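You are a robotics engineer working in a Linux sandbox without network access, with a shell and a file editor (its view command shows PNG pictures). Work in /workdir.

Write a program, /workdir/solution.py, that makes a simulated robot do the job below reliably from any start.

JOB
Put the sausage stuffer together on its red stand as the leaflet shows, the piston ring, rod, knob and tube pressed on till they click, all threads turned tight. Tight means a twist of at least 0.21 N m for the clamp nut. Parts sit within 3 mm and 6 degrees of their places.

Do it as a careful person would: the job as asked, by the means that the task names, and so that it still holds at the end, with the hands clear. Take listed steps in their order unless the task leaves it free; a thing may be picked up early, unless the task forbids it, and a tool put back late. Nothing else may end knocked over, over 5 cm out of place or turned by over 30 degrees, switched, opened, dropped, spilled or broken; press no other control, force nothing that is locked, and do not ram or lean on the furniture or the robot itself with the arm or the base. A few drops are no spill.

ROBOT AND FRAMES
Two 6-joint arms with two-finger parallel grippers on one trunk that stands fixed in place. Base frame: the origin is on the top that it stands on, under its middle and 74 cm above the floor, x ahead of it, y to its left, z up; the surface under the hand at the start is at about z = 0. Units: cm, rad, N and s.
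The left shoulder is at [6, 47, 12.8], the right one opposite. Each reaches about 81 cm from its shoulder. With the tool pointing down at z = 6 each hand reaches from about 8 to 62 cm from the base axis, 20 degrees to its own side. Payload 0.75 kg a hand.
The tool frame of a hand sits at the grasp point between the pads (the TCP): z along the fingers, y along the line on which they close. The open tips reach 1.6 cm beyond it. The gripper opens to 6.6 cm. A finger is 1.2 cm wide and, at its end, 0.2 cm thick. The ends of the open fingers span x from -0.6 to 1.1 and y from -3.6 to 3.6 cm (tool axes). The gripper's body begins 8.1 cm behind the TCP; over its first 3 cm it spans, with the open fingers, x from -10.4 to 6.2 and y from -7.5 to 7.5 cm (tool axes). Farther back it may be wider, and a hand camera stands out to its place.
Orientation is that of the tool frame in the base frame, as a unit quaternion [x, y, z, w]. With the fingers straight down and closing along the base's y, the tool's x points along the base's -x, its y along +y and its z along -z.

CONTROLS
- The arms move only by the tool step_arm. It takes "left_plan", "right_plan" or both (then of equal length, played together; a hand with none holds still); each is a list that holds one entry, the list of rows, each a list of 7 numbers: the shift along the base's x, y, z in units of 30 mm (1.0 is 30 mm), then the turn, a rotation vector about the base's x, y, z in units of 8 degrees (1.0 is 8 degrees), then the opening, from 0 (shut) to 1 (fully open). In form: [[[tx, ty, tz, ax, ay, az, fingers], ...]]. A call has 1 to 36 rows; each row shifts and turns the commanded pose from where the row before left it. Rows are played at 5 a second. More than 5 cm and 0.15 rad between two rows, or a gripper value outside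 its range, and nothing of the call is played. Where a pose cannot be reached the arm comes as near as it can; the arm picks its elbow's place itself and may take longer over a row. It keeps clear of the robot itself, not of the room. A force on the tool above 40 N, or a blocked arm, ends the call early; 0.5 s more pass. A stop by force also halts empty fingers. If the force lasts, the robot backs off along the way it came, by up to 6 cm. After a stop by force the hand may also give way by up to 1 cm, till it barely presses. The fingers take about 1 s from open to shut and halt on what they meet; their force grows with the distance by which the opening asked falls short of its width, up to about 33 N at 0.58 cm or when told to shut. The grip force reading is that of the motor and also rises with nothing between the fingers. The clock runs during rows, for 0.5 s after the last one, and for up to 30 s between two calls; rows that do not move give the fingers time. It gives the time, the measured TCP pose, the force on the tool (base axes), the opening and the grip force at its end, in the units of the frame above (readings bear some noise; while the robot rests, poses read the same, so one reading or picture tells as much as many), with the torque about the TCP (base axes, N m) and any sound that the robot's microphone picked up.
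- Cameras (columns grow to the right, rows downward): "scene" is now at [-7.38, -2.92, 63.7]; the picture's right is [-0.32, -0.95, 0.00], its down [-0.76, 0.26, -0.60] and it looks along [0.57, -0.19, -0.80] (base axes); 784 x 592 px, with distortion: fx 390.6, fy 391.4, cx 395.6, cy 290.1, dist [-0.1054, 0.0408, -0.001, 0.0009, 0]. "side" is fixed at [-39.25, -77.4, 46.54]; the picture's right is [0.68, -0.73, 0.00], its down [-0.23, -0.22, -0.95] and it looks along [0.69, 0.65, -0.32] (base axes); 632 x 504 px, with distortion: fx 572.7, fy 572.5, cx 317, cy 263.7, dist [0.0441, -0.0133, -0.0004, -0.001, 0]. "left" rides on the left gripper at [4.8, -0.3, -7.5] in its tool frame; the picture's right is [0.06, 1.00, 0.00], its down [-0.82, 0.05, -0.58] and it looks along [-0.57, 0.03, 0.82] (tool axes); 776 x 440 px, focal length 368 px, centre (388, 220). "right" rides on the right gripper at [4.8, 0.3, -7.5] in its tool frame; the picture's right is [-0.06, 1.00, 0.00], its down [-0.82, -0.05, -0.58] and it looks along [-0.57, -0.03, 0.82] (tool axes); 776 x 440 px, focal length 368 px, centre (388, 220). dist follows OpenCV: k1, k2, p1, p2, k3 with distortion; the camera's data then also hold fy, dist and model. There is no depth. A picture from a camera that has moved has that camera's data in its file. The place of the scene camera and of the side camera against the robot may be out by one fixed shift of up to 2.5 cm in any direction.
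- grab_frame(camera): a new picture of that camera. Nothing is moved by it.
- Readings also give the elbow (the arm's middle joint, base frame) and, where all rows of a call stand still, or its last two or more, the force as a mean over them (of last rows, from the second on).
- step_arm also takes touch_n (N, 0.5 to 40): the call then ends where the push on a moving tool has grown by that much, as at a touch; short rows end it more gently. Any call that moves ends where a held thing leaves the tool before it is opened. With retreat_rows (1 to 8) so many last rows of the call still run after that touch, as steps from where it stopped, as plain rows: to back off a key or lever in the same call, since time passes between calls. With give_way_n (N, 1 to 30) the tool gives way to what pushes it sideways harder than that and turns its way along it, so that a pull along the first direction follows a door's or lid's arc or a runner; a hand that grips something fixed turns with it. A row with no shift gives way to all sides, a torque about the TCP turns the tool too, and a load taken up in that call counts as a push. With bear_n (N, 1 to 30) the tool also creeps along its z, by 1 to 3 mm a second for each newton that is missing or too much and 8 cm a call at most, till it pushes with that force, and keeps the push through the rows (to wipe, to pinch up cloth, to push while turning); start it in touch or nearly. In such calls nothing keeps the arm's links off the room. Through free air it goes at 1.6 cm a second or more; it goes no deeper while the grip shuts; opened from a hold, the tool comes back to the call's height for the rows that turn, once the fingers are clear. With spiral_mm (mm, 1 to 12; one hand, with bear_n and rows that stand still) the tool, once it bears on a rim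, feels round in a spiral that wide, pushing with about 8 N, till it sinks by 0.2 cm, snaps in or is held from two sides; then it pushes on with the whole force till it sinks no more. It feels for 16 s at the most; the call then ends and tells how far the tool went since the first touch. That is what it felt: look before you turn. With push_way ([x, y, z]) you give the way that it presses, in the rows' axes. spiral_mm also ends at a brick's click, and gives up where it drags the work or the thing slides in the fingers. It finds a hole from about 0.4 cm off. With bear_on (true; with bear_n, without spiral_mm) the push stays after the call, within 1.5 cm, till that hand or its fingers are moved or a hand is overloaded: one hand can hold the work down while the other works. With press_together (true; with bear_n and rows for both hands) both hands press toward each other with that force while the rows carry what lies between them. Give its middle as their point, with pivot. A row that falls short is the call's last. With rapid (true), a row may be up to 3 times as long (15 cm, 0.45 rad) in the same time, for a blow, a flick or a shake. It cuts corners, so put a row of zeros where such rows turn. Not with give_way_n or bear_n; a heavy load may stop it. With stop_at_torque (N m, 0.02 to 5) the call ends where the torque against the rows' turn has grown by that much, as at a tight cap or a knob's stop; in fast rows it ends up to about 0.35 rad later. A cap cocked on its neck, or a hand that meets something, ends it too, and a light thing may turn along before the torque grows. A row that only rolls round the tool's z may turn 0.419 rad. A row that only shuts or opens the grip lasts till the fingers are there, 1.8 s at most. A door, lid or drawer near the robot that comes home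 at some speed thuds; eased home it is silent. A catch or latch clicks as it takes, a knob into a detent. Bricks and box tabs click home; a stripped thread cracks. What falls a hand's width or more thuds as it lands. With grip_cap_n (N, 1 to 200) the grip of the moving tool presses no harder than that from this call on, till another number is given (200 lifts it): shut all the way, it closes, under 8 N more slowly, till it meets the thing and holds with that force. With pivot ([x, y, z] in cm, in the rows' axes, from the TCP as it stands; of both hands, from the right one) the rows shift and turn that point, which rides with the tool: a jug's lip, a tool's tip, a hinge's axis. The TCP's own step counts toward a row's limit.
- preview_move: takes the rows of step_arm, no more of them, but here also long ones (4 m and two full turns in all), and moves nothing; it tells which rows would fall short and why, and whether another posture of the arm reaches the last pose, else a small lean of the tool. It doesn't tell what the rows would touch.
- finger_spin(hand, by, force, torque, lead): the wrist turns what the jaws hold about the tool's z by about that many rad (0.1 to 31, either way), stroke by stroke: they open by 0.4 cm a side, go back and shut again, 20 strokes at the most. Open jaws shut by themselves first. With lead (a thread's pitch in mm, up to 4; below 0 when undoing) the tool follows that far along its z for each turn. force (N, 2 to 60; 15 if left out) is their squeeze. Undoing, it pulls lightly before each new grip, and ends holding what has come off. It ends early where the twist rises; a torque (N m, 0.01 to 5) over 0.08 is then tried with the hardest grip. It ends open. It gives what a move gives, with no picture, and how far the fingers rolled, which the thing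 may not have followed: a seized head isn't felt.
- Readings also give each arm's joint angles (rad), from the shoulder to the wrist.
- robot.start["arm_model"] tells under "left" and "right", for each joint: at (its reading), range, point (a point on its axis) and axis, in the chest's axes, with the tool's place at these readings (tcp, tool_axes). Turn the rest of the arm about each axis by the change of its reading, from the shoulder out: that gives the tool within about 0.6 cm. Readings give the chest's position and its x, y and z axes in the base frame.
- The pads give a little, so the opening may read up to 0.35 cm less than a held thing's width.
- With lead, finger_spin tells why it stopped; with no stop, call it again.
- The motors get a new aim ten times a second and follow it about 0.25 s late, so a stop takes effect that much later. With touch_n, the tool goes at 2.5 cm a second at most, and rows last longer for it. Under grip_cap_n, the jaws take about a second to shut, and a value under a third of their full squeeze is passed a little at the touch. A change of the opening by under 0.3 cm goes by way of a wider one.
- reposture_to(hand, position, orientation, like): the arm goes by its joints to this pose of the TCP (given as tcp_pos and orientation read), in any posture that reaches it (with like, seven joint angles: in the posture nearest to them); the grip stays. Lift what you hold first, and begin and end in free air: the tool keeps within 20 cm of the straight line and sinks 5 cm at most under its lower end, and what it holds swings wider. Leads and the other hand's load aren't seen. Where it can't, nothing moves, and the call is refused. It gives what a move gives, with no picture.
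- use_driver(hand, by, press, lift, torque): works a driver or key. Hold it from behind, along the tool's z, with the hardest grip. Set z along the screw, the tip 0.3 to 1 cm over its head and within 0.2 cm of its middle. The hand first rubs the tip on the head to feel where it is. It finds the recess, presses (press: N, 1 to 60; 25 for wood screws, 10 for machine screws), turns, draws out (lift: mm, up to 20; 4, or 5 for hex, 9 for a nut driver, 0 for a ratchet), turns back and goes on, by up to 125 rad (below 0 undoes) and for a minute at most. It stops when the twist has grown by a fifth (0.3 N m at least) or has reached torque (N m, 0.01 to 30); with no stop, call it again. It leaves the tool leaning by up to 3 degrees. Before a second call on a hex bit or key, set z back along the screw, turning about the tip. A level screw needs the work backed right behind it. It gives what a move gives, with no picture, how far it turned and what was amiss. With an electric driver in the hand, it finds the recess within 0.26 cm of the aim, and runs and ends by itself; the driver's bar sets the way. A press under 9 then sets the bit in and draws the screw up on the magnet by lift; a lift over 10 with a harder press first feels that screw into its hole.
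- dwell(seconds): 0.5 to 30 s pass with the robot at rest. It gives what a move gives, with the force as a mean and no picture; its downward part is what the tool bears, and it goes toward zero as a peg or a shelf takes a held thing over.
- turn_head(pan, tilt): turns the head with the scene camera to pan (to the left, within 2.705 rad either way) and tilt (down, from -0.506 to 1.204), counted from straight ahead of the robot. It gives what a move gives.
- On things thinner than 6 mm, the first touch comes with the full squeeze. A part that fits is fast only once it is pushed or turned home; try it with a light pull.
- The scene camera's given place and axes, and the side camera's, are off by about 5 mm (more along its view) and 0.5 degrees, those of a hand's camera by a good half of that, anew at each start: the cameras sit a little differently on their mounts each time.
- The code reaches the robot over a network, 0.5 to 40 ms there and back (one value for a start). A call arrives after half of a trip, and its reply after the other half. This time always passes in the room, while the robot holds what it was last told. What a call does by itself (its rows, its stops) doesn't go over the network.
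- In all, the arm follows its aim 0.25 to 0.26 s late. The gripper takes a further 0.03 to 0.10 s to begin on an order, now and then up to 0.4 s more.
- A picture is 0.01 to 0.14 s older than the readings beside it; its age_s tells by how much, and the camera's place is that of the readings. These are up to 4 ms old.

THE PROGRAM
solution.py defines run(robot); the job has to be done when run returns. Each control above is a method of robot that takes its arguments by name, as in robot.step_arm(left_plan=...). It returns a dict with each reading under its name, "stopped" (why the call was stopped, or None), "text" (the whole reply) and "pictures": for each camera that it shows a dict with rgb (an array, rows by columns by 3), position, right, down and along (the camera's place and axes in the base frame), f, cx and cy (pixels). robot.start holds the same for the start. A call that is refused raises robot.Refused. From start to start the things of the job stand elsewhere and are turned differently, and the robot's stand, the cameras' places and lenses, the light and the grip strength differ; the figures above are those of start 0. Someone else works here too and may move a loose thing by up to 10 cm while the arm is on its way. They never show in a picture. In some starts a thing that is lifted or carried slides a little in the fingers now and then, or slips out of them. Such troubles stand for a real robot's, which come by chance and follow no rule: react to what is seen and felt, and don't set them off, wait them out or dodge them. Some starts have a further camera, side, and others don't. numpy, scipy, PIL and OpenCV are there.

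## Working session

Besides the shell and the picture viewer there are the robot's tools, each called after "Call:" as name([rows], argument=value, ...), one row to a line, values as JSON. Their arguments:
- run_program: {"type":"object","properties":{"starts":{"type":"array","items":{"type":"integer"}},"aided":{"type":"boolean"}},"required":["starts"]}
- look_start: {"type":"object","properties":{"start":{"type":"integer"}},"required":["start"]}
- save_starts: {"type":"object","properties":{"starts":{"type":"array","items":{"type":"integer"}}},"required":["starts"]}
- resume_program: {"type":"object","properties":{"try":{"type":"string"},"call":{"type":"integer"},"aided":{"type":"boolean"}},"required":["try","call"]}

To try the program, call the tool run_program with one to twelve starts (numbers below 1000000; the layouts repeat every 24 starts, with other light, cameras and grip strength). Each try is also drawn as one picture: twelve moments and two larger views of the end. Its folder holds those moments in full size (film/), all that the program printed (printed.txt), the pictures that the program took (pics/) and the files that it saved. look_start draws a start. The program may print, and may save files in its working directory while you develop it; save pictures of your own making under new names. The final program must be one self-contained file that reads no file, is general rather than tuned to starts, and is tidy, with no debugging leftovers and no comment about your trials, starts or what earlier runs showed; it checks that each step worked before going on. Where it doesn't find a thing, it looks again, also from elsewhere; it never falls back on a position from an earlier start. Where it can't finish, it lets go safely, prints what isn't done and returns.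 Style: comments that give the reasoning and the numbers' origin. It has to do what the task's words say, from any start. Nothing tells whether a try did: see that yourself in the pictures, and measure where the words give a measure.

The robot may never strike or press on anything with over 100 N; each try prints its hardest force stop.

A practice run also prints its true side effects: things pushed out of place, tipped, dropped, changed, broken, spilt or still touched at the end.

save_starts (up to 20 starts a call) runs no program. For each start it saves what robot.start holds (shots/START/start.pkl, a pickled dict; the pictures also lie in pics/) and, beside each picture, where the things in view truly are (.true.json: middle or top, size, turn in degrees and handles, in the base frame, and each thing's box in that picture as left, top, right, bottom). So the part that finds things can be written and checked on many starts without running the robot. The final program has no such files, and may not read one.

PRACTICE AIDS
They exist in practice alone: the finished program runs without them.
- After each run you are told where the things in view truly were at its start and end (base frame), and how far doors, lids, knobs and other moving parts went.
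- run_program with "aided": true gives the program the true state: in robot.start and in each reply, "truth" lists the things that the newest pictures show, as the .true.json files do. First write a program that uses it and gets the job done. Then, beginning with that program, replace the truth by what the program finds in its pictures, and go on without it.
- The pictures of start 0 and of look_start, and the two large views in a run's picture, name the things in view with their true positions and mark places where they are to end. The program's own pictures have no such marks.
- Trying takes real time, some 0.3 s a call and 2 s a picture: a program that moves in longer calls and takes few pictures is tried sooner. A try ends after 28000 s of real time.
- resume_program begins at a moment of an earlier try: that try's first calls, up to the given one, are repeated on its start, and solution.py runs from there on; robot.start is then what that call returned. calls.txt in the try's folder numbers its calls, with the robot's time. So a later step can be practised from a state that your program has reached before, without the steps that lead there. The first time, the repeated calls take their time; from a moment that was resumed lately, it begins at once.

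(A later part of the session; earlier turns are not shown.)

```bash
cd /workdir && cat src/c_see2.py src/d_kin.py src/d_kin2.py; cat dev/tr.sh; ls dev runs
```

```text
# ---------------------------------------------------------------- finding things by colour

# Colours as (brightness, redness, blueness) = log G, log R/G, log B/G, each less the table's,
# which takes out the light and the camera's cast. Medians and spreads are of pixels on the parts.
RED = (-0.8, 0.95, 0.04), (0.5, 0.3, 0.12)
COLOURS = {
    "table": ((0.0, 0.0, 0.0), (0.4, 0.05, 0.05)),
    "stand": RED,
    "yoke": RED,
    "seal": ((-0.27, 0.68, -0.42), (0.3, 0.14, 0.14)),
    "piston": ((0.27, 0.10, 0.13), (0.2, 0.05, 0.05)),
    "ring": ((-1.15, 0.17, 0.05), (0.35, 0.12, 0.12)),
    "rod": ((-0.13, 0.15, 0.03), (0.25, 0.09, 0.1)),
    "barrel": ((0.2, 0.04, 0.14), (0.15, 0.05, 0.04)),
    "bush": ((-0.25, 0.35, -0.79), (0.45, 0.1, 0.27)),
    "nut": ((-0.92, 0.10, 0.11), (0.3, 0.07, 0.07)),
    "knob": ((-0.55, 0.33, -0.06), (0.3, 0.09, 0.1)),
    "tube": ((0.36, 0.11, 0.12), (0.25, 0.05, 0.05)),
}

# The table top is searched in cells: from the arms' bases to past the leaflet's foot,
# and from the right edge to the neighbouring kit.
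CELL = 0.4
CELLS_X, CELLS_Y = np.arange(0, 60, CELL), np.arange(-60, 26, CELL)
CELLS = grid(CELLS_X, CELLS_Y)


def likeness(hue, kind):
    middle, sigma = COLOURS[kind]
    return np.exp(-0.5 * (((hue - middle) / sigma) ** 2).sum(-1) ** 2 / 4)


def table_hue(pictures):
    """The commonest colour where the table lies in these pictures of one camera."""
    points = grid(np.arange(10, 48), np.arange(-40, 10), [0])
    hues = np.vstack([p.read(p.hue, p.project(points[p.shows(points, ())])) for p in pictures])
    middle = np.median(hues, 0)
    for width in (0.12, 0.08, 0.05, 0.05):
        middle = np.median(hues[norm((hues - middle)[:, 1:], axis=1) < width], 0)
    return middle


def plan_view(pictures, kind, z):
    """How like `kind` each cell looks at this height, and how well it is seen, by picture.
    Steep views count most, as less stands in their way."""
    points = np.c_[CELLS, np.full(len(CELLS), z)]
    like, weight = [], []
    for p in pictures:
        pixels = p.project(points)
        like.append(likeness(p.read(p.hue, pixels) - p.table, kind))
        weight.append(p.read(p.open, pixels) * unit(points - p.camera[:3, 3])[:, 2] ** 4)
    shape = len(pictures), len(CELLS_X), len(CELLS_Y)
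    return np.reshape(like, shape), np.reshape(weight, shape)


def footprint(kind, T):
    """Filter that answers a body seen from above: plus on it, minus in a band round it."""
    n = 2 * int(9 / CELL) + 1
    points = np.c_[grid(*[(np.arange(n) - n // 2) * CELL] * 2), np.zeros(n * n)]
    eye = 1000 * UP
    reach = [s.hit(put(inv(T), eye), unit(points - eye) @ T[:3, :3]) for s in SOLIDS[kind]]
    body = np.isfinite(reach).any(0).reshape(n, n).astype(np.uint8)
    if kind == "barrel":  # its far wall shows through it, so it looks solid
        body = (norm(points, axis=1) < 3).reshape(n, n).astype(np.uint8)
    disc = [cv2.getStructuringElement(cv2.MORPH_ELLIPSE, (k, k)) for k in (3, 7)]
    band = cv2.dilate(body, disc[1]) - cv2.dilate(body, disc[0])
    return body / body.sum() - 0.9 * band / band.sum()


def middle_of(kind):
    """The middle of a part's axis, in its own frame."""
    return shifted(z=max(s.height if isinstance(s, Slab) else s.outline[:, 1].max()
                         for s in SOLIDS[kind]) / 2)


def resting(kind):
    """The poses in which a part can rest on the table, its middle over the origin: on its
    underside first, then on each other edge of its outline's hull that has the centre of mass
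    over it, its top towards x. Long thin parts don't stay standing."""
    if kind == "yoke":
        return [EYE]
    outline, poses = SOLIDS[kind][0].outline, []
    r, z = ((outline[1:] + outline[:-1]) / 2).T
    centre = np.average(z, weights=r * r * np.diff(outline[:, 1])) * UP
    hull = cv2.convexHull(np.float32(np.vstack([outline, outline * [-1, 1]])))[:, 0]
    for a, b in zip(hull, np.roll(hull, -1, axis=0)):
        T = turned(y=np.degrees(abs(np.arctan2(b[1] - a[1], b[0] - a[0])))) @ inv(middle_of(kind))
        ends, top = put(T, [(a[0], 0, a[1]), (b[0], 0, b[1])]), put(T, centre)
        stable = ends[:, 0].min() - 0.1 < top[0] < ends[:, 0].max() + 0.1
        if stable and a[0] + b[0] >= 0 and norm(b - a) > max(0.8, 0.4 * (top[2] - ends[0, 2])):
            poses.append(shifted(z=-ends[0, 2]) @ T)
    return [T for T in sorted(poses, key=lambda T: -T[2, 2]) if T[2, 2] > -0.1 or kind not in SYMMETRIC]


def laid_out(kind):
    """How a part lies at the start: the rod in the rack's block, the rings on its rails, and
    the tube on its collar and tip."""
    if kind == "tube":
        return resting(kind)[1:2]
    return [shifted(z={"rod": 0.8, "seal": 1.7, "ring": 1.7}.get(kind, 0))]


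def colour_heights(kind, rest):
    """The heights at which a resting part's colour is looked for."""
    if rest[2, 2] > 0.99 and kind in ("rod", "barrel", "piston", "knob"):
        return {"rod": [7, 9, 11, 13, 15], "barrel": [2, 6, 10], "piston": [0.8], "knob": [2.3]}[kind]
    z = put(rest, part_points(kind))[:, 2]
    return [0.25 * z.min() + 0.75 * z.max() if abs(rest[2, 2]) > 0.99 else z.mean()]


def search(pictures, kind, rests, allowed, others, count=4):
    """Candidates for a part among the allowed cells, best first, as (merit, pose).

    Colour proposes them; the merit joins it with the share of the outline found as edges.
    """
    found = []
    for rest in rests:
        headings = range(0, 360, 12) if kind == "yoke" or abs(rest[2, 2]) < 0.99 else [0]
        views = [plan_view(pictures, kind, z) for z in colour_heights(kind, rest)]
        like = np.mean([(v * w).sum(0) / (w.sum(0) + 0.02) for v, w in views], 0)
        answers = np.array([cv2.filter2D(like, -1, footprint(kind, turned(z=h) @ rest)) for h in headings])
        score = np.where(allowed, answers.max(0).ravel(), 0)
        for _ in range(count):
            cell = score.argmax()
            if score[cell] < max(0.1, 0.4 * max([c for c, _ in found], default=0)):
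                break
            heading = headings[answers.reshape(len(headings), -1)[:, cell].argmax()]
            found.append((score[cell], shifted(*CELLS[cell]) @ turned(z=heading) @ rest))
            score[norm(CELLS - CELLS[cell], axis=1) < 2.5] = 0
    ranked = []
    for colour, T in sorted(found, key=lambda f: -f[0])[:count * len(rests)]:
        middle = (T @ middle_of(kind))[None, :3, 3]
        clear = [p for p in pictures if p.shows(middle, others)[0]]
        clear = sorted(clear, key=lambda p: norm(p.camera[:3, 3] - middle))[:4]
        if clear:
            T = fit(clear, SOLIDS[kind], T, spread([0.5, 0.5, 0.1], [0.1, 0.1, 6]), others, (8, 6, 4, 3, 2))[0]
            share = np.mean([p.evidence(SOLIDS[kind], T, others, 2)[2] for p in clear])
            ranked.append((share * np.sqrt(colour), T))
    return sorted(ranked, key=lambda f: -f[0])


def find_stand(picture):
    """Rough pose of the stand in the head camera's picture: red on its plate, none beside it."""
    red = likeness(picture.hue - picture.table, "stand")
    on = grid(np.linspace(-4.4, 4.4, 7), np.linspace(-6.9, 6.9, 9), [0.6])
    off = np.vstack([grid(np.linspace(-4, 4, 5), [-8.3, 8.3], [0.6]),
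                     grid([-5.8, 5.8], [-7, -6, -5, 5, 6, 7], [0.4])])
    spots = grid(np.arange(15, 55, 0.5), np.arange(-45, 10, 0.5), [0])
    best = 0.3, None
    for heading in span(45, 5):
        T = turned(z=heading)
        on_red, off_red = (picture.read(red, picture.project(spots[:, None] + put(T, p))).mean(1)
                           for p in (on, off))
        score = on_red - off_red
        if score.max() > best[0]:
            best = score.max(), shifted(*spots[score.argmax()]) @ T
    return best[1]


def spot_stand(picture, guess):
    """Move a guess of the stand across the view, by up to 160 px, onto the red in the picture."""
    step, margin = 4, 40
    red = ((likeness(picture.hue - picture.table, "stand") - 0.25) * picture.open)[::step, ::step]
    pixels = grid(*(np.arange(n) * step for n in red.shape))[:, ::-1]
    seen = inv(guess) @ picture.camera
    rays = unit(np.c_[(pixels - picture.centre) / picture.focal, np.ones(len(pixels))]) @ seen[:3, :3].T
    body = np.isfinite([s.hit(seen[:3, 3], rays) for s in SOLIDS["stand"][:2]]).any(0)
    body = body.reshape(red.shape).astype(np.uint8)
    pattern = 1.7 * body - 0.7 * cv2.dilate(body, np.ones((7, 7), np.uint8))
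    match = cv2.matchTemplate(np.float32(np.pad(red, margin)), np.float32(pattern), cv2.TM_CCORR)
    across = step * (np.array(cv2.minMaxLoc(match)[3]) - margin) / picture.focal
    return nudge(guess, np.r_[picture.camera[:3, :2] @ across * inv(seen)[2, 3], 0, 0, 0])


# ---------------------------------------------------------------- the arm's model

JOINTS = [0, 1, 3, 4, 5, 6]  # the reading at index 2 belongs to no joint


class Kinematics:
    """The right arm as its model gives it, and as it truly is: each joint is off by a
    constant and sags with the weight that it carries."""

    def __init__(self, model, chest):
        self.rest = np.array(model["at"])[JOINTS]
        self.points = np.array(model["point"])[JOINTS] + chest
        self.axes = unit(np.array(model["axis"])[JOINTS])
        self.limits = np.array(model["range"])[JOINTS]
        u, _, v = np.linalg.svd(np.array(model["tool_axes"]).T)
        self.tool = pose(np.array(model["tcp"]) + chest, u @ v)
        self.offset, self.sag = np.zeros(6), np.zeros(6)

    def forward(self, q):
        """Tool pose, and each joint's axis and a point on it."""
        R, t, axes, points = EYE[:3, :3], np.zeros(3), [], []
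        for axis, point, angle in zip(self.axes, self.points, q - self.rest):
            axes.append(R @ axis)
            points.append(R @ point + t)
            R = R @ rot(axis * angle)
            t = points[-1] - R @ point
        return pose(t, R) @ self.tool, np.array(axes), np.array(points)

    def jacobian(self, q):
        T, axes, points = self.forward(q)
        return T, np.c_[np.cross(axes, T[:3, 3] - points), axes].T

    def load(self, q):
        """Gravity's torque on each joint, in units of the hand's weight at 30 cm. The hand's
        mass lies about 12 cm behind the TCP; forearm and upper arm weigh about as much."""
        T, axes, points = self.forward(q)
        masses = [(1, 0.3 * points[1] + 0.7 * points[2]), (2, points[3]), (5, put(T, [0, 0, -12]))]
        return sum(-np.cross(axes, middle - points)[:, 2] * (np.arange(6) <= last)
                   for last, middle in masses) / 30

    def bent(self, q):
        return q + self.offset + self.sag * self.load(q)

    def true(self, q):
        return self.forward(self.bent(q))[0]

    def allows(self, q):
        """Keep off the joints' ends, and off the stretched elbow and wrist, where the arm is soft."""
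        inside = (q > self.limits[:, 0] + 0.04) & (q < self.limits[:, 1] - 0.04)
        return inside.all() and q[2] > 0.4 and q[4] > 0.15

    def solve(self, goal, q=None):
        """The readings at which the tool truly has this pose, or None: those near q, or
        else those with the elbow up and the wrist within half a turn of its middle."""
        fresh = q is None
        if fresh:
            way = goal[:2, 3] - 20 * goal[:2, 2] - self.points[0, :2]  # to the wrist
            waist = np.arctan2(way[1], way[0])
            q = np.array([waist, 0, 1.5, 0, 1.4, waist - np.arctan2(-goal[0, 1], goal[1, 1])])
        for _ in range(20):
            if fresh:
                q[5] = (q[5] + np.pi) % (2 * np.pi) - np.pi
            T, J = self.jacobian(self.bent(q))
            error = twist_to(goal, T)
            if np.abs(error).max() < 2e-4:
                return q if self.allows(q) else None
            step = np.linalg.lstsq(J, error, rcond=1e-5)[0]
            q = q + step * min(1, 0.5 / np.abs(step).max())
        return None


class Calibration:
    """Fits an arm's joint offsets and sag, its camera's mount and the stand's place to all
    pictures of the stand at once. What a picture says is kept as a sighting:
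    (readings, stand in the camera's frame, information and pull along the stand's axes)."""

    # Expected sizes: offsets of some degrees, sag of one, and the mount as the fingers show it.
    SIGMA = np.r_[[0.06] * 6, [0.02] * 6, [0.03] * 3, [0.003] * 3]

    def __init__(self, kinematics, mount, stand, stand_doubt):
        self.kinematics, self.sightings = kinematics, []
        self.first_mount = self.mount = mount
        self.first_stand = self.stand = stand
        self.sigma = np.r_[self.SIGMA, stand_doubt]
        self.x = np.zeros(21)
        kinematics.offset, kinematics.sag = np.zeros((2, 6))

    def camera(self, q):
        return self.kinematics.true(q) @ self.mount

    def play(self, q, point, joint_doubt=0.0006):
        """Covariance of the twist, about `point`, by which a picture may differ from the model.
        The default is the encoders' step of 1.5 mrad and the readings' rounding."""
        T, J = self.kinematics.jacobian(self.kinematics.bent(q))
        J = carry(T[:3, 3], point) @ J * joint_doubt
        return J @ J.T + spread(0.015, 0.04)

    def sight(self, picture, q, others=(), reach=2):
        """Fit the stand in one picture, near to where the model expects it."""
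        picture.camera = self.camera(q)
        doubt = self.play(q, self.stand[:3, 3], 0.001 * reach)
        T = fit([picture], SOLIDS["stand"], self.stand, doubt, others, (max(reach, 4), reach))[0]
        information, pull, share = picture.evidence(SOLIDS["stand"], T, others, reach)
        A = in_axes(T)
        return (q, inv(picture.camera) @ T, A.T @ information @ A, A.T @ pull), share

    def solve(self):
        model = self.kinematics
        for _ in range(2):
            normal, right = np.diag(self.sigma ** -2), -self.x / self.sigma ** 2
            at, A = self.stand[:3, 3], in_axes(self.stand)
            for q, seen, information, pull in self.sightings:
                T, J = model.jacobian(model.bent(q))
                camera = T @ self.mount
                J = carry(T[:3, 3], at) @ J
                G = -np.c_[J, J * model.load(q), carry(camera[:3, 3], at) @ in_axes(T), -np.eye(6)[:, [0, 1, 5]]]
                information = A @ information @ A.T
                pull = A @ pull + information @ twist_to(camera @ seen, self.stand)
                soften = G.T @ inv(np.eye(6) + information @ self.play(q, at))
                normal, right = normal + soften @ information @ G, right + soften @ pull
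            self.x += np.linalg.solve(normal, right)
            model.offset, model.sag = self.x[:6], self.x[6:12]
            self.mount = nudge(self.first_mount, self.x[12:18])
            self.stand = nudge(self.first_stand, np.r_[self.x[18:20], 0, 0, 0, self.x[20]])

    def begin(self, pictures, readings):
        """From where the red lies down to sub-pixel edges. Returns the share of outline found."""
        for _ in range(2):
            self.sightings = []
            for picture, q in zip(pictures, readings):
                picture.camera = self.camera(q)
                T = spot_stand(picture, self.stand)
                information = in_axes(T).T @ inv(spread([0.4, 0.4, 3], 10, picture.camera)) @ in_axes(T)
                self.sightings.append((q, inv(picture.camera) @ T, information, np.zeros(6)))
            self.solve()
        for reach in 12, 12, 8, 8, 6, 6, 4, 4, 3, 2, 2:
            self.sightings, shares = map(list, zip(*(self.sight(p, q, (), reach)
                                                     for p, q in zip(pictures, readings))))
            self.solve()
        for picture, q in zip(pictures, readings):
            picture.camera = self.camera(q)
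        return np.mean(shares)


def measure_mount(frames, nominal, opening):
    """The camera's true place against the fingers. They are dark and stay put while the
    background changes, so a bright percentile of all frames shows just their outline."""
    outline = dict(frames[0], rgb=np.percentile([f["rgb"] for f in frames], 75, axis=0))
    edges, doubt = finger_edges(opening), spread(0.3, 0.2)
    T = fit([Picture(outline, nominal)], edges, EYE, doubt, (), (36, 30, 20, 12, 8, 4))[0]
    T = fit([Picture(f, nominal) for f in frames], edges, EYE, doubt, (), (4, 3, 2), T)[0]
    return inv(T) @ nominal


#!/bin/bash
# tr.sh run from-step to-step [width] : compact trace
awk -v a=$2 -v b=$3 'BEGIN{s=1} NR==1&&/^@/{s=$2+1} {if (s>=a && s<=b) print} /^= step/{s=$3+1}' /workdir/runs/$1/trace.txt | sed -e 's/  */ /g' -e 's/\[ /[/g' -e 's/ sd\[.*//' -e 's/moved //' -e 's/ step r/ r/' -e 's/, / /g' -e 's/ cpu[0-9]*//' -e 's/(right hand)//' -e 's/; the commanded.*//' -e "s/'//g" -e "s/stops so far[^|]*//" | grep -v -e "plan_grasp \[" -e "^ File" -e '^ *[~^]*$' | cut -c1-${4:-420}
dev:
ba0.pkl
boxpnp.py
col.pkl
col.py
col2.py
descent.py
exp_arm.py
exp_base.py
exp_spiral.py
fing.pkl
fitfing.py
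fitgeo.py
fitkin.py
fits.py
gates.py
geo.py
geo0.pkl
geo1.pkl
inhand.py
kin.py
lag.py
lagdata.pkl
lagfit.py
lagkf.py
lagkf2.py
lib.py
moved.py
ov.py
pred0.pkl
reach.py
rect.py
rough.py
sba.py
shapes.py
shares.py
show.py
slides.py
state.py
survey.py
t1.py
t10.py
t11.py
t12.py
t13.py
t14.py
t2.pkl
t2.py
t3.py
t4.py
t5.py
t6.py
t7.py
t8.py
t9.py
tr.sh
tube.py
tube2.py
tube3.py
views.py
wrap.py

runs:
003_start0
004_start0
005_start0
006_start0
007_start1
007_start2
007_start22
007_start3
007_start6
007_start9
008_start0
009_start0
009_start22
009_start6
009_start9
010_start0
010_start9
011_start0
012_start0
012_start9
013_start0
014_start0
014_start3
014_start9
015_start0
016_start0
017_start0
020_start0
020_start1
020_start3
020_start4
020_start7
020_start9
021_start100
021_start101
021_start102
021_start103
021_start104
021_start105
021_start106
021_start107
021_start108
021_start109
021_start110
021_start111
022_start101
023_start100
023_start105
024_start100
024_start101
024_start102
024_start103
024_start104
024_start105
024_start106
024_start107
024_start108
024_start109
024_start110
024_start111
```

```bash
cd /workdir && dev/tr.sh 024_start102 14 16 210 | grep -v -e "fit loose" -e sight_stand -e " r4 " | head -90; ls runs/024_start102; cat runs/024_start102/printed.txt | tail -20
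```

```text
> tighten [nut 2]
> sight_nut [nut 2]
 #686 t989.4 r2 p[36.05 -10.34 25.02] F[-0.8 0.2 -2.5] Mz-0.04 q6 2.81 w3.76 g0.0 
 #688 pic truth [(nut [0.0 -5.42 19.8] 0 -117.0) (nut [0.0 5.38 19.7] 0 -74.0)]
 fit sight_nut nut share 0.79 mm[-0.24 0.25 -0.23] deg[-0.02 -0.02 0. ] at[0.05 5.45 18.88] axis[0.33 0.24]
< sight_nut (array([35.53 -9.73 18.88]) np.float64(0.23859187796762882))
 #689 t991.9 r2 p[36.11 -10.16 24.14] F[7.1 7.8 5.0] Mz-0.01 q6 2.815 w3.76 g0.0 
 #690 t992.8 r2 p[36.17 -10.25 21.52] F[12.1 15.3 6.0] Mz0.0 q6 2.815 w3.76 g0.1 
 settled [0.29 0.38 1.79]
 #692 t995.0 r2 p[36.05 -10.2 21.44] F[-0.7 -2.3 -2.4] Mz-0.03 q6 2.824 w3.76 g0.1 
 #693 t997.8 r11 p[36.1 -10.22 21.6] F[7.5 10.3 5.8] Mz0.01 q6 -1.18 w3.76 g0.0 
 #694 t998.7 r2 p[35.94 -10.28 21.58] F[-1.1 -0.5 0.3] Mz0.06 q6 -1.187 w2.87 g33.3 
 #695 t999.4 r1 p[35.93 -10.29 21.57] F[6.5 9.4 9.4] Mz-0.03 q6 -1.18 w2.87 g33.4 
 #696 t1006.7 r34 {stop_at_torque: 0.3} p[35.95 -10.35 21.49] F[3.7 5.9 4.5] Mz0.03 q6 2.817 w2.87 g33.5 
 #697 t1007.6 r2 p[36.0 -10.34 21.44] F[4.2 7.1 2.8] Mz0.0 q6 2.82 w3.77 g0.1 
 #698 t1008.4 r1 p[36.05 -10.31 21.31] F[-10.3 -14.0 -8.4] Mz0.06 q6 2.82 w3.77 g0.0 
 settled [0.54 -0.59 -0.59]
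 #699 t1009.3 r2 p[36.07 -10.23 21.32] F[5.9 7.5 3.3] Mz0.01 q6 2.822 w3.77 g0.1 
 #700 t1012.0 r11 p[36.19 -10.34 21.37] F[5.6 5.6 3.4] Mz-0.04 q6 -1.176 w3.77 g0.1 
 #701 t1012.9 r2 p[35.97 -10.34 21.36] F[4.4 6.2 6.7] Mz0.08 q6 -1.176 w2.79 g33.3 
 #702 t1013.6 r1 p[35.97 -10.36 21.35] F[9.6 12.0 13.6] Mz0.06 q6 -1.176 w2.79 g33.0 
 #703 t1018.6 r34 {stop_at_torque: 0.3} p[35.93 -10.36 21.32] F[4.1 5.8 6.7] Mz0.02 q6 0.948 w2.78 g33.4 stopped in row 19 : the torque grew by the amount asked
 #704 t1019.3 r1 p[35.93 -10.36 21.32] F[1.3 0.6 1.3] Mz0.26 q6 0.949 w2.78 g33.6 
 #705 t1020.0 r1 p[35.93 -10.36 21.32] F[7.0 8.6 8.1] Mz0.43 q6 0.979 w2.78 g33.0 
> sight_nut [nut 2]
 #706 t1021.8 r2 p[35.86 -10.27 21.3] F[1.8 1.2 1.3] Mz-0.03 q6 0.977 w3.78 g0.0 
 #708 pic truth [(nut [0.0 -5.42 19.8] 0 -116.0) (nut [0.0 5.38 19.6] 0 -72.0)]
 fit sight_nut nut share 0.75 mm[-1.22 -0.6 -1.41] deg[0.04 -0.05 0. ] at[-0.11 5.38 18.82] axis[0.08 0.17]
< sight_nut (array([35.37 -9.8  18.82]) np.float64(0.09749309949597063))
= step 14 (tighten nut 2) done at call 708
> tighten [nut 1]
> sight_nut [nut 1]
 #709 t1024.4 r2 p[36.07 -10.25 24.03] F[4.7 6.3 2.0] Mz-0.04 q6 0.97 w3.78 g0.0 
 #710 t1026.9 r9 p[36.1 -21.21 24.48] F[10.7 9.7 5.6] Mz0.0 q6 0.97 w3.78 g0.1 
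 #711 pic truth [(nut [0.0 -5.42 19.8] 0 -116.0) (nut [0.0 5.38 19.6] 0 -72.0)]
 fit sight_nut nut share 0.75 mm[-0.92 -0.4 -1.71] deg[0.02 -0.03 0. ] at[-0.1 -5.41 18.87] axis[-0.11 0.06]
< sight_nut (array([35.56 -20.59 18.87]) np.float64(0.17519122856986513))
 #712 t1028.0 r2 p[36.03 -21.29 24.39] F[-0.8 -1.6 -2.1] Mz-0.01 q6 0.967 w3.78 g0.1 
 #713 t1029.1 r3 p[35.75 -21.06 21.15] F[10.9 8.5 3.3] Mz0.01 q6 0.965 w3.78 g0.1 
 settled [-1.33 0.34 -1.87]
 #716 t1032.7 r2 p[35.69 -21.2 21.05] F[-1.3 -2.7 -3.3] Mz-0.05 q6 0.97 w3.78 g0.1 
 #717 t1034.4 r6 p[35.82 -21.04 21.07] F[5.9 5.7 4.7] Mz-0.02 q6 -1.194 w3.78 g0.0 
 #718 t1035.3 r2 p[35.93 -21.02 21.05] F[6.1 3.7 0.5] Mz-0.02 q6 -1.201 w2.85 g33.1 
 #719 t1036.0 r1 p[35.93 -21.02 21.04] F[7.7 6.0 13.4] Mz0.01 q6 -1.201 w2.85 g32.7 
 #720 t1043.3 r34 {stop_at_torque: 0.3} p[35.96 -21.23 20.94] F[2.4 0.1 4.7] Mz0.16 q6 2.791 w2.77 g32.8 
 #721 t1044.2 r2 p[35.92 -21.14 20.94] F[-1.1 -0.4 -1.2] Mz-0.03 q6 2.793 w3.77 g0.1 
 #722 t1045.0 r1 p[35.92 -21.15 21.14] F[-7.9 -8.2 -6.3] Mz0.0 q6 2.789 w3.77 g0.1 
 settled [0.57 -0.01 -0.92]
 #723 t1045.9 r2 p[35.94 -21.12 21.11] F[0.1 0.2 -0.5] Mz-0.01 q6 2.789 w3.77 g0.0 
 #724 t1048.4 r10 p[36.04 -21.04 21.12] F[6.5 5.6 3.3] Mz-0.03 q6 -1.19 w3.77 g0.1 
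 #725 t1049.3 r2 p[35.95 -21.07 21.11] F[5.2 2.9 5.1] Mz0.11 q6 -1.192 w2.88 g33.0 
 #726 t1050.0 r1 p[35.95 -21.08 21.1] F[4.4 3.6 8.5] Mz-0.01 q6 -1.19 w2.88 g33.8 
 #727 t1059.0 r34 {stop_at_torque: 0.3} p[36.0 -21.2 21.01] F[1.9 2.2 2.3] Mz-0.3 q6 1.819 w2.75 g33.0 stopped in row 27 : the torque grew by the amount asked
 #728 t1059.7 r1 p[36.0 -21.2 21.01] F[1.5 0.6 0.9] Mz0.25 q6 1.813 w2.75 g32.6 
 #729 t1060.5 r1 p[36.0 -21.2 21.01] F[0.8 -1.3 0.6] Mz0.42 q6 1.836 w2.75 g32.8 
> sight_nut [nut 1]
 #730 t1061.5 r2 p[36.0 -21.2 21.01] F[-1.7 -0.6 -0.2] Mz-0.02 q6 1.82 w3.75 g0.0 
 #732 pic truth [(nut [0.0 -5.42 19.7] 0 -138.0) (nut [0.0 5.38 19.6] 0 -72.0)]
 fit sight_nut nut share 0.75 mm[0.4 0.73 0.47] deg[-0.02 0.01 0. ] at[-0.03 -5.38 18.96] axis[-0.06 0.17]
< sight_nut (array([35.63 -20.55 18.96]) np.float64(0.22194827514549686))
= step 15 (tighten nut 1) done at call 732
> tighten [nut 2]
> sight_nut [nut 2]
 #733 t1064.1 r2 p[36.0 -21.11 23.88] F[-1.0 -0.4 -0.4] Mz-0.02 q6 1.787 w3.75 g0.0 
 #734 t1066.5 r8 p[36.03 -10.2 24.03] F[-10.8 -12.9 -8.9] Mz0.01 q6 1.785 w3.75 g0.0 
 #735 pic truth [(nut [0.0 -5.42 19.7] 0 -138.0) (nut [0.0 5.38 19.6] 0 -72.0)]
 fit sight_nut nut share 0.72 mm[0.21 0.66 0.92] deg[-0.03 0.02 0. ] at[-0.09 5.5 18.87] axis[0.14 0.26]
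< sight_nut (array([35.39 -9.68 18.87]) np.float64(0.18974659854876919))
 #736 t1067.5 r2 p[36.06 -10.18 24.01] F[5.9 9.4 4.7] Mz-0.03 q6 1.758 w3.75 g0.0 
 #737 t1068.5 r2 p[35.97 -10.24 21.54] F[12.5 15.6 5.9] Mz0.01 q6 1.758 w3.75 g0.2 
 settled [0.95 -0.51 1.86]
 #738 t1069.4 r2 p[35.95 -10.28 21.54] F[-2.3 -2.0 -1.8] Mz-0.06 q6 1.733 w3.75 g0.0 
 #739 t1071.5 r8 p[36.0 -10.28 21.23] F[4.5 4.9 0.6] Mz-0.03 q6 -1.216 w3.75 g0.0 
 #740 t1072.4 r2 p[35.96 -10.3 21.22] F[10.3 14.1 10.7] Mz-0.21 q6 -1.229 w2.87 g32.9 
 #741 t1073.3 r1 p[35.95 -10.33 21.19] F[6.3 10.3 7.7] Mz-0.18 q6 -1.232 w2.88 g33.0 
 #742 t1074.7 r34 {stop_at_torque: 0.3} p[35.98 -10.45 21.17] F[4.6 4.9 9.8] Mz-0.28 q6 -0.998 w2.77 g33.0 stopped in row 3 : the torque grew by the amount asked
 #743 t1075.4 r1 p[35.98 -10.45 21.17] F[1.1 2.5 6.8] Mz0.09 q6 -1.002 w2.76 g32.9 
 #744 t1076.1 r1 p[35.98 -10.45 21.17] F[1.9 -0.1 1.1] Mz0.44 q6 -0.993 w2.76 g32.5 
> sight_nut [nut 2]
 #745 t1077.0 r2 p[35.99 -10.49 21.17] F[-5.4 -7.6 -4.7] Mz-0.03 q6 -1.014 w3.76 g0.1 
 #747 pic truth [(nut [0.0 -5.42 19.7] 0 -138.0) (nut [0.0 5.38 19.6] 0 -72.0)]
 fit sight_nut nut share 0.85 mm[0.61 -1.33 -1.01] deg[0.08 0.01 -0. ] at[-0. 5.26 18.8 ] axis[0.2 0.04]
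< sight_nut (array([35.48 -9.92 18.8 ]) np.float64(0.08924863201487554))
= step 16 (tighten nut 2) done at call 747
calls.txt
film
film.png
log.pkl
pics
printed.txt
solution.py
state10.pkl
state11.pkl
state12.pkl
state13.pkl
state14.pkl
state15.pkl
state16.pkl
state17.pkl
state18.pkl
state19.pkl
state2.pkl
state3.pkl
state4.pkl
state5.pkl
state6.pkl
state7.pkl
state8.pkl
state9.pkl
trace.txt
mount bush: the bush doesn't go home
mount bush: the bush doesn't go in
mount bush: the bush doesn't go home
The stuffer is together.
```

```bash
cd /workdir && dev/tr.sh 024_start110 18 18 230 | grep -v -e "fit loose" -e sight_stand -e " r4 " | head -120
```

```text
> pick [tube]
 #405 t585.5 r14 p[42.45 -25.33 7.57] F[2.3 2.0 4.8] Mz-0.01 q6 -0.147 w4.81 g0.0 
 #406 pic truth [(tube [8.1 -7.32 1.2] 95 -51.0)]
 fit confirm tube share 0.84 mm[-0.04 0.28 -1.88] deg[-0.01 0.01 0.12] at[12.07 -4.33 1.37] axis[-45.49 -34.41]
 #407 t586.5 r2 p[42.43 -25.48 5.31] F[2.1 1.5 4.5] Mz-0.05 q6 -0.138 w4.81 g0.1 
 settled [-0.04 -1.02 0.4 ]
 #408 t588.1 r5 p[42.43 -25.49 2.54] F[0.8 1.7 5.2] Mz0.02 q6 -0.138 w4.81 g0.0 
 #409 t589.0 r2 p[42.42 -25.52 2.51] F[-2.3 -2.0 -0.3] Mz-0.04 q6 -0.133 w2.94 g33.4 
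 #410 t590.1 r3 p[42.38 -25.49 5.0] F[-1.0 -0.1 -8.2] Mz-0.04 q6 -0.134 w2.94 g32.6 
> bring [3.2]
 #411 pic truth [(tube [8.0 -7.32 3.7] 95 -52.0) (believed [8.13 -7.39 3.38])]
 fit firm tube share 0.71 mm[0.51 -0.04 -0.87] deg[-0.79 1.33 -1.14] at[12.15 -4.39 3.76] axis[-46.27 -33.57]
mount tube: the tube needs another grip
> lay_down []
 #412 t598.7 r35 p[17.2 -3.6 6.94] F[1.2 2.0 4.3] Mz-0.03 q6 0.716 w2.94 g33.3 
 #413 pic truth [(tube [-17.1 14.58 5.3] 97 -54.0) (believed [-16.98 14.9 5.23])]
 fit firm tube share 0.77 mm[0.49 -0.15 -0.99] deg[-1.03 1.89 -1.26] at[-12.83 17.63 5.71] axis[-47.67 -31.38]
 #414 t600.9 r7 p[17.2 -3.56 3.03] F[0.2 2.6 6.9] Mz-0.02 q6 0.723 w2.94 g32.5 
 #415 t601.8 r2 p[17.19 -3.55 3.02] F[-1.1 -4.2 -2.5] Mz0.02 q6 0.723 w4.75 g0.1 
 #416 t603.6 r6 p[17.25 -3.49 7.64] F[0.3 -0.7 -6.8] Mz0.01 q6 0.712 w4.75 g0.0 
> pick [tube]
 #417 t606.2 r8 p[16.85 -3.88 7.48] F[-0.4 3.0 5.1] Mz-0.19 q6 1.29 w4.75 g0.1 
 #418 pic truth [(tube [-17.0 14.58 1.2] 95 -54.0)]
 fit confirm tube share 0.62 mm[-0.51 1.62 -0.73] deg[-0.02 0.03 0.08] at[-12.84 17.8 1.65] axis[-47.36 -31.79]
 #419 t607.2 r2 p[16.88 -3.77 5.28] F[-0.5 2.6 5.3] Mz-0.16 q6 1.347 w4.75 g0.1 
 settled [-0.37 -0.25 -0.16]
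 #420 t608.8 r5 p[17.0 -3.71 2.83] F[0.3 1.8 4.7] Mz-0.2 q6 1.438 w4.75 g0.0 
 #421 t609.7 r2 p[17.09 -3.69 2.85] F[-1.1 4.8 -0.4] Mz-0.15 q6 1.443 w2.94 g33.7 
 #422 t610.8 r3 p[17.09 -3.66 5.35] F[0.2 -1.6 -8.7] Mz0.16 q6 1.361 w2.94 g33.2 
> bring [3.2]
 #423 pic truth [(tube [-17.0 14.68 3.7] 95 -55.0) (believed [-16.92 15.01 3.67])]
 fit firm tube share 0.71 mm[0.42 -0.14 0.92] deg[-0.53 1.11 -1.18] at[-12.75 17.78 4.23] axis[-48.06 -30.91]
 #424 t616.0 r19 p[21.23 -20.15 3.62] F[0.8 3.7 4.5] Mz-0.12 q6 1.422 w2.94 g32.8 
> enter [1.2]
 #425 pic truth [(tube [-13.5 -0.42 2.8] 91 -89.0) (believed [-13.5 -0.11 2.85])]
 fit firm tube share 0.68 mm[0.49 0.33 0.94] deg[0.1 -0.04 -1.72] at[-8.49 -0.12 2.83] axis[-57.3 0.04]
 #426 t617.3 r2 p[22.82 -19.97 3.8] F[-3.0 -10.3 3.2] Mz-0.2 q6 1.393 w2.94 g33.0 
 settled [0.01 0.17 -0.28]
 lower to 0.35: 0.30 aside(base) [-0.01 1.44 -0.41]
> press []
 #428 t619.5 r2 p[24.42 -19.81 3.71] F[-6.7 -10.8 3.9] Mz-0.16 q6 1.361 w2.94 g33.2 
 lower to -0.20: -0.00 aside(base) [-0.01 1.53 -1.05]
 #429 t620.5 r2 p[24.44 -19.8 3.71] F[-11.2 -13.6 5.8] Mz0.04 q6 1.36 w2.94 g32.9 
 lower to -0.50: -0.02 aside(base) [-0.01 1.5 -1.09]
 #430 t621.4 r2 p[24.45 -19.8 3.71] F[-14.7 -12.3 7.7] Mz0.02 q6 1.36 w2.94 g33.1 
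 lower to -0.80: -0.01 aside(base) [-0.01 1.46 -1. ]
 #431 t622.5 r3 p[24.46 -19.8 3.71] F[-19.4 -15.2 9.9] Mz-0.06 q6 1.356 w2.96 g32.8 
 lower to -1.10: -0.02 aside(base) [-0.01 1.61 -1.08]
 lower to -1.40: -0.02 aside(base) [-0.01 1.53 -1.34]
 #433 t625.3 r5 p[24.48 -19.77 3.7] F[-25.4 -16.9 11.3] Mz-0.18 q6 1.353 w2.96 g32.7 
 lower to -1.70: -0.03 aside(base) [-0.01 1.6 -1.34]
 #434 t626.9 r5 p[24.49 -19.77 3.71] F[-29.2 -13.0 15.0] Mz-0.38 q6 1.349 w2.96 g32.8 
 lower to -2.00: -0.03 aside(base) [-0.01 1.7 -1.28]
 #435 t628.8 r7 p[21.94 -19.91 3.82] F[3.1 11.2 -6.8] Mz0.19 q6 1.412 w2.94 g32.4 
 lower to 2.50: 2.48 aside(base) [-0. 0.64 0.02]
mount tube: the tube doesnt click
> bring [3.2]
 #436 pic truth [(tube [-12.8 -0.12 3.0] 91 -90.0) (believed [-12.77 0.15 3.03])]
 fit firm tube share 0.67 mm[0.52 0.36 0.99] deg[0.11 -0.11 -1.7 ] at[-7.77 0.12 3.03] axis[-57.3 0.28]
 #437 t632.5 r11 p[21.09 -20.04 3.73] F[1.0 3.4 4.5] Mz-0.01 q6 1.422 w2.94 g32.8 
> enter [1.2]
 #438 pic truth [(tube [-13.6 -0.32 2.9] 91 -90.0) (believed [-13.62 -0.0 2.95])]
 fit firm tube share 0.71 mm[0.56 0.32 0.98] deg[0.11 -0.14 -1.73] at[-8.61 -0. 2.94] axis[-57.3 0.01]
 #439 t633.8 r2 p[22.84 -19.96 3.79] F[-3.1 -9.9 2.7] Mz-0.23 q6 1.393 w2.94 g33.2 
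 settled [0.16 0.46 -0.16]
 lower to 0.35: 0.45 aside(base) [-0.01 1.55 -0.21]
> press []
 #441 t636.0 r2 p[24.39 -19.84 3.78] F[-5.6 -7.7 3.3] Mz-0.18 q6 1.363 w2.94 g33.2 
 lower to -0.20: 0.05 aside(base) [-0.01 1.52 -0.33]
 #442 t636.9 r2 p[24.46 -19.86 3.75] F[-9.0 -13.4 3.1] Mz0.09 q6 1.361 w2.94 g32.6 
 lower to -0.50: -0.04 aside(base) [-0. 1.21 -0.53]
 #443 t637.9 r2 p[24.47 -19.86 3.75] F[-15.7 -14.9 8.1] Mz0.05 q6 1.356 w2.96 g32.8 heard: snap
 lower to -0.80: -0.03 aside(base) [-0. 1.3 -0.65]
> let_go [5]
 #444 t638.8 r2 p[24.59 -19.77 3.8] F[1.4 1.1 -1.5] Mz0.15 q6 1.351 w4.77 g0.1 
 #445 t640.5 r6 p[22.43 -16.63 6.95] F[-2.2 -12.5 0.7] Mz0.19 q6 1.312 w4.77 g0.1 
 #446 pic truth [(tube [-10.3 -0.02 3.0] 90 -90.0)]
 fit check tube share 0.72 mm[0.94 0.24 -0.07] deg[-0. 0.03 0.02] at[-5.37 0.24 3.05] axis[-57.3 -0.22]
= step 18 (mount tube) done at call 446
```

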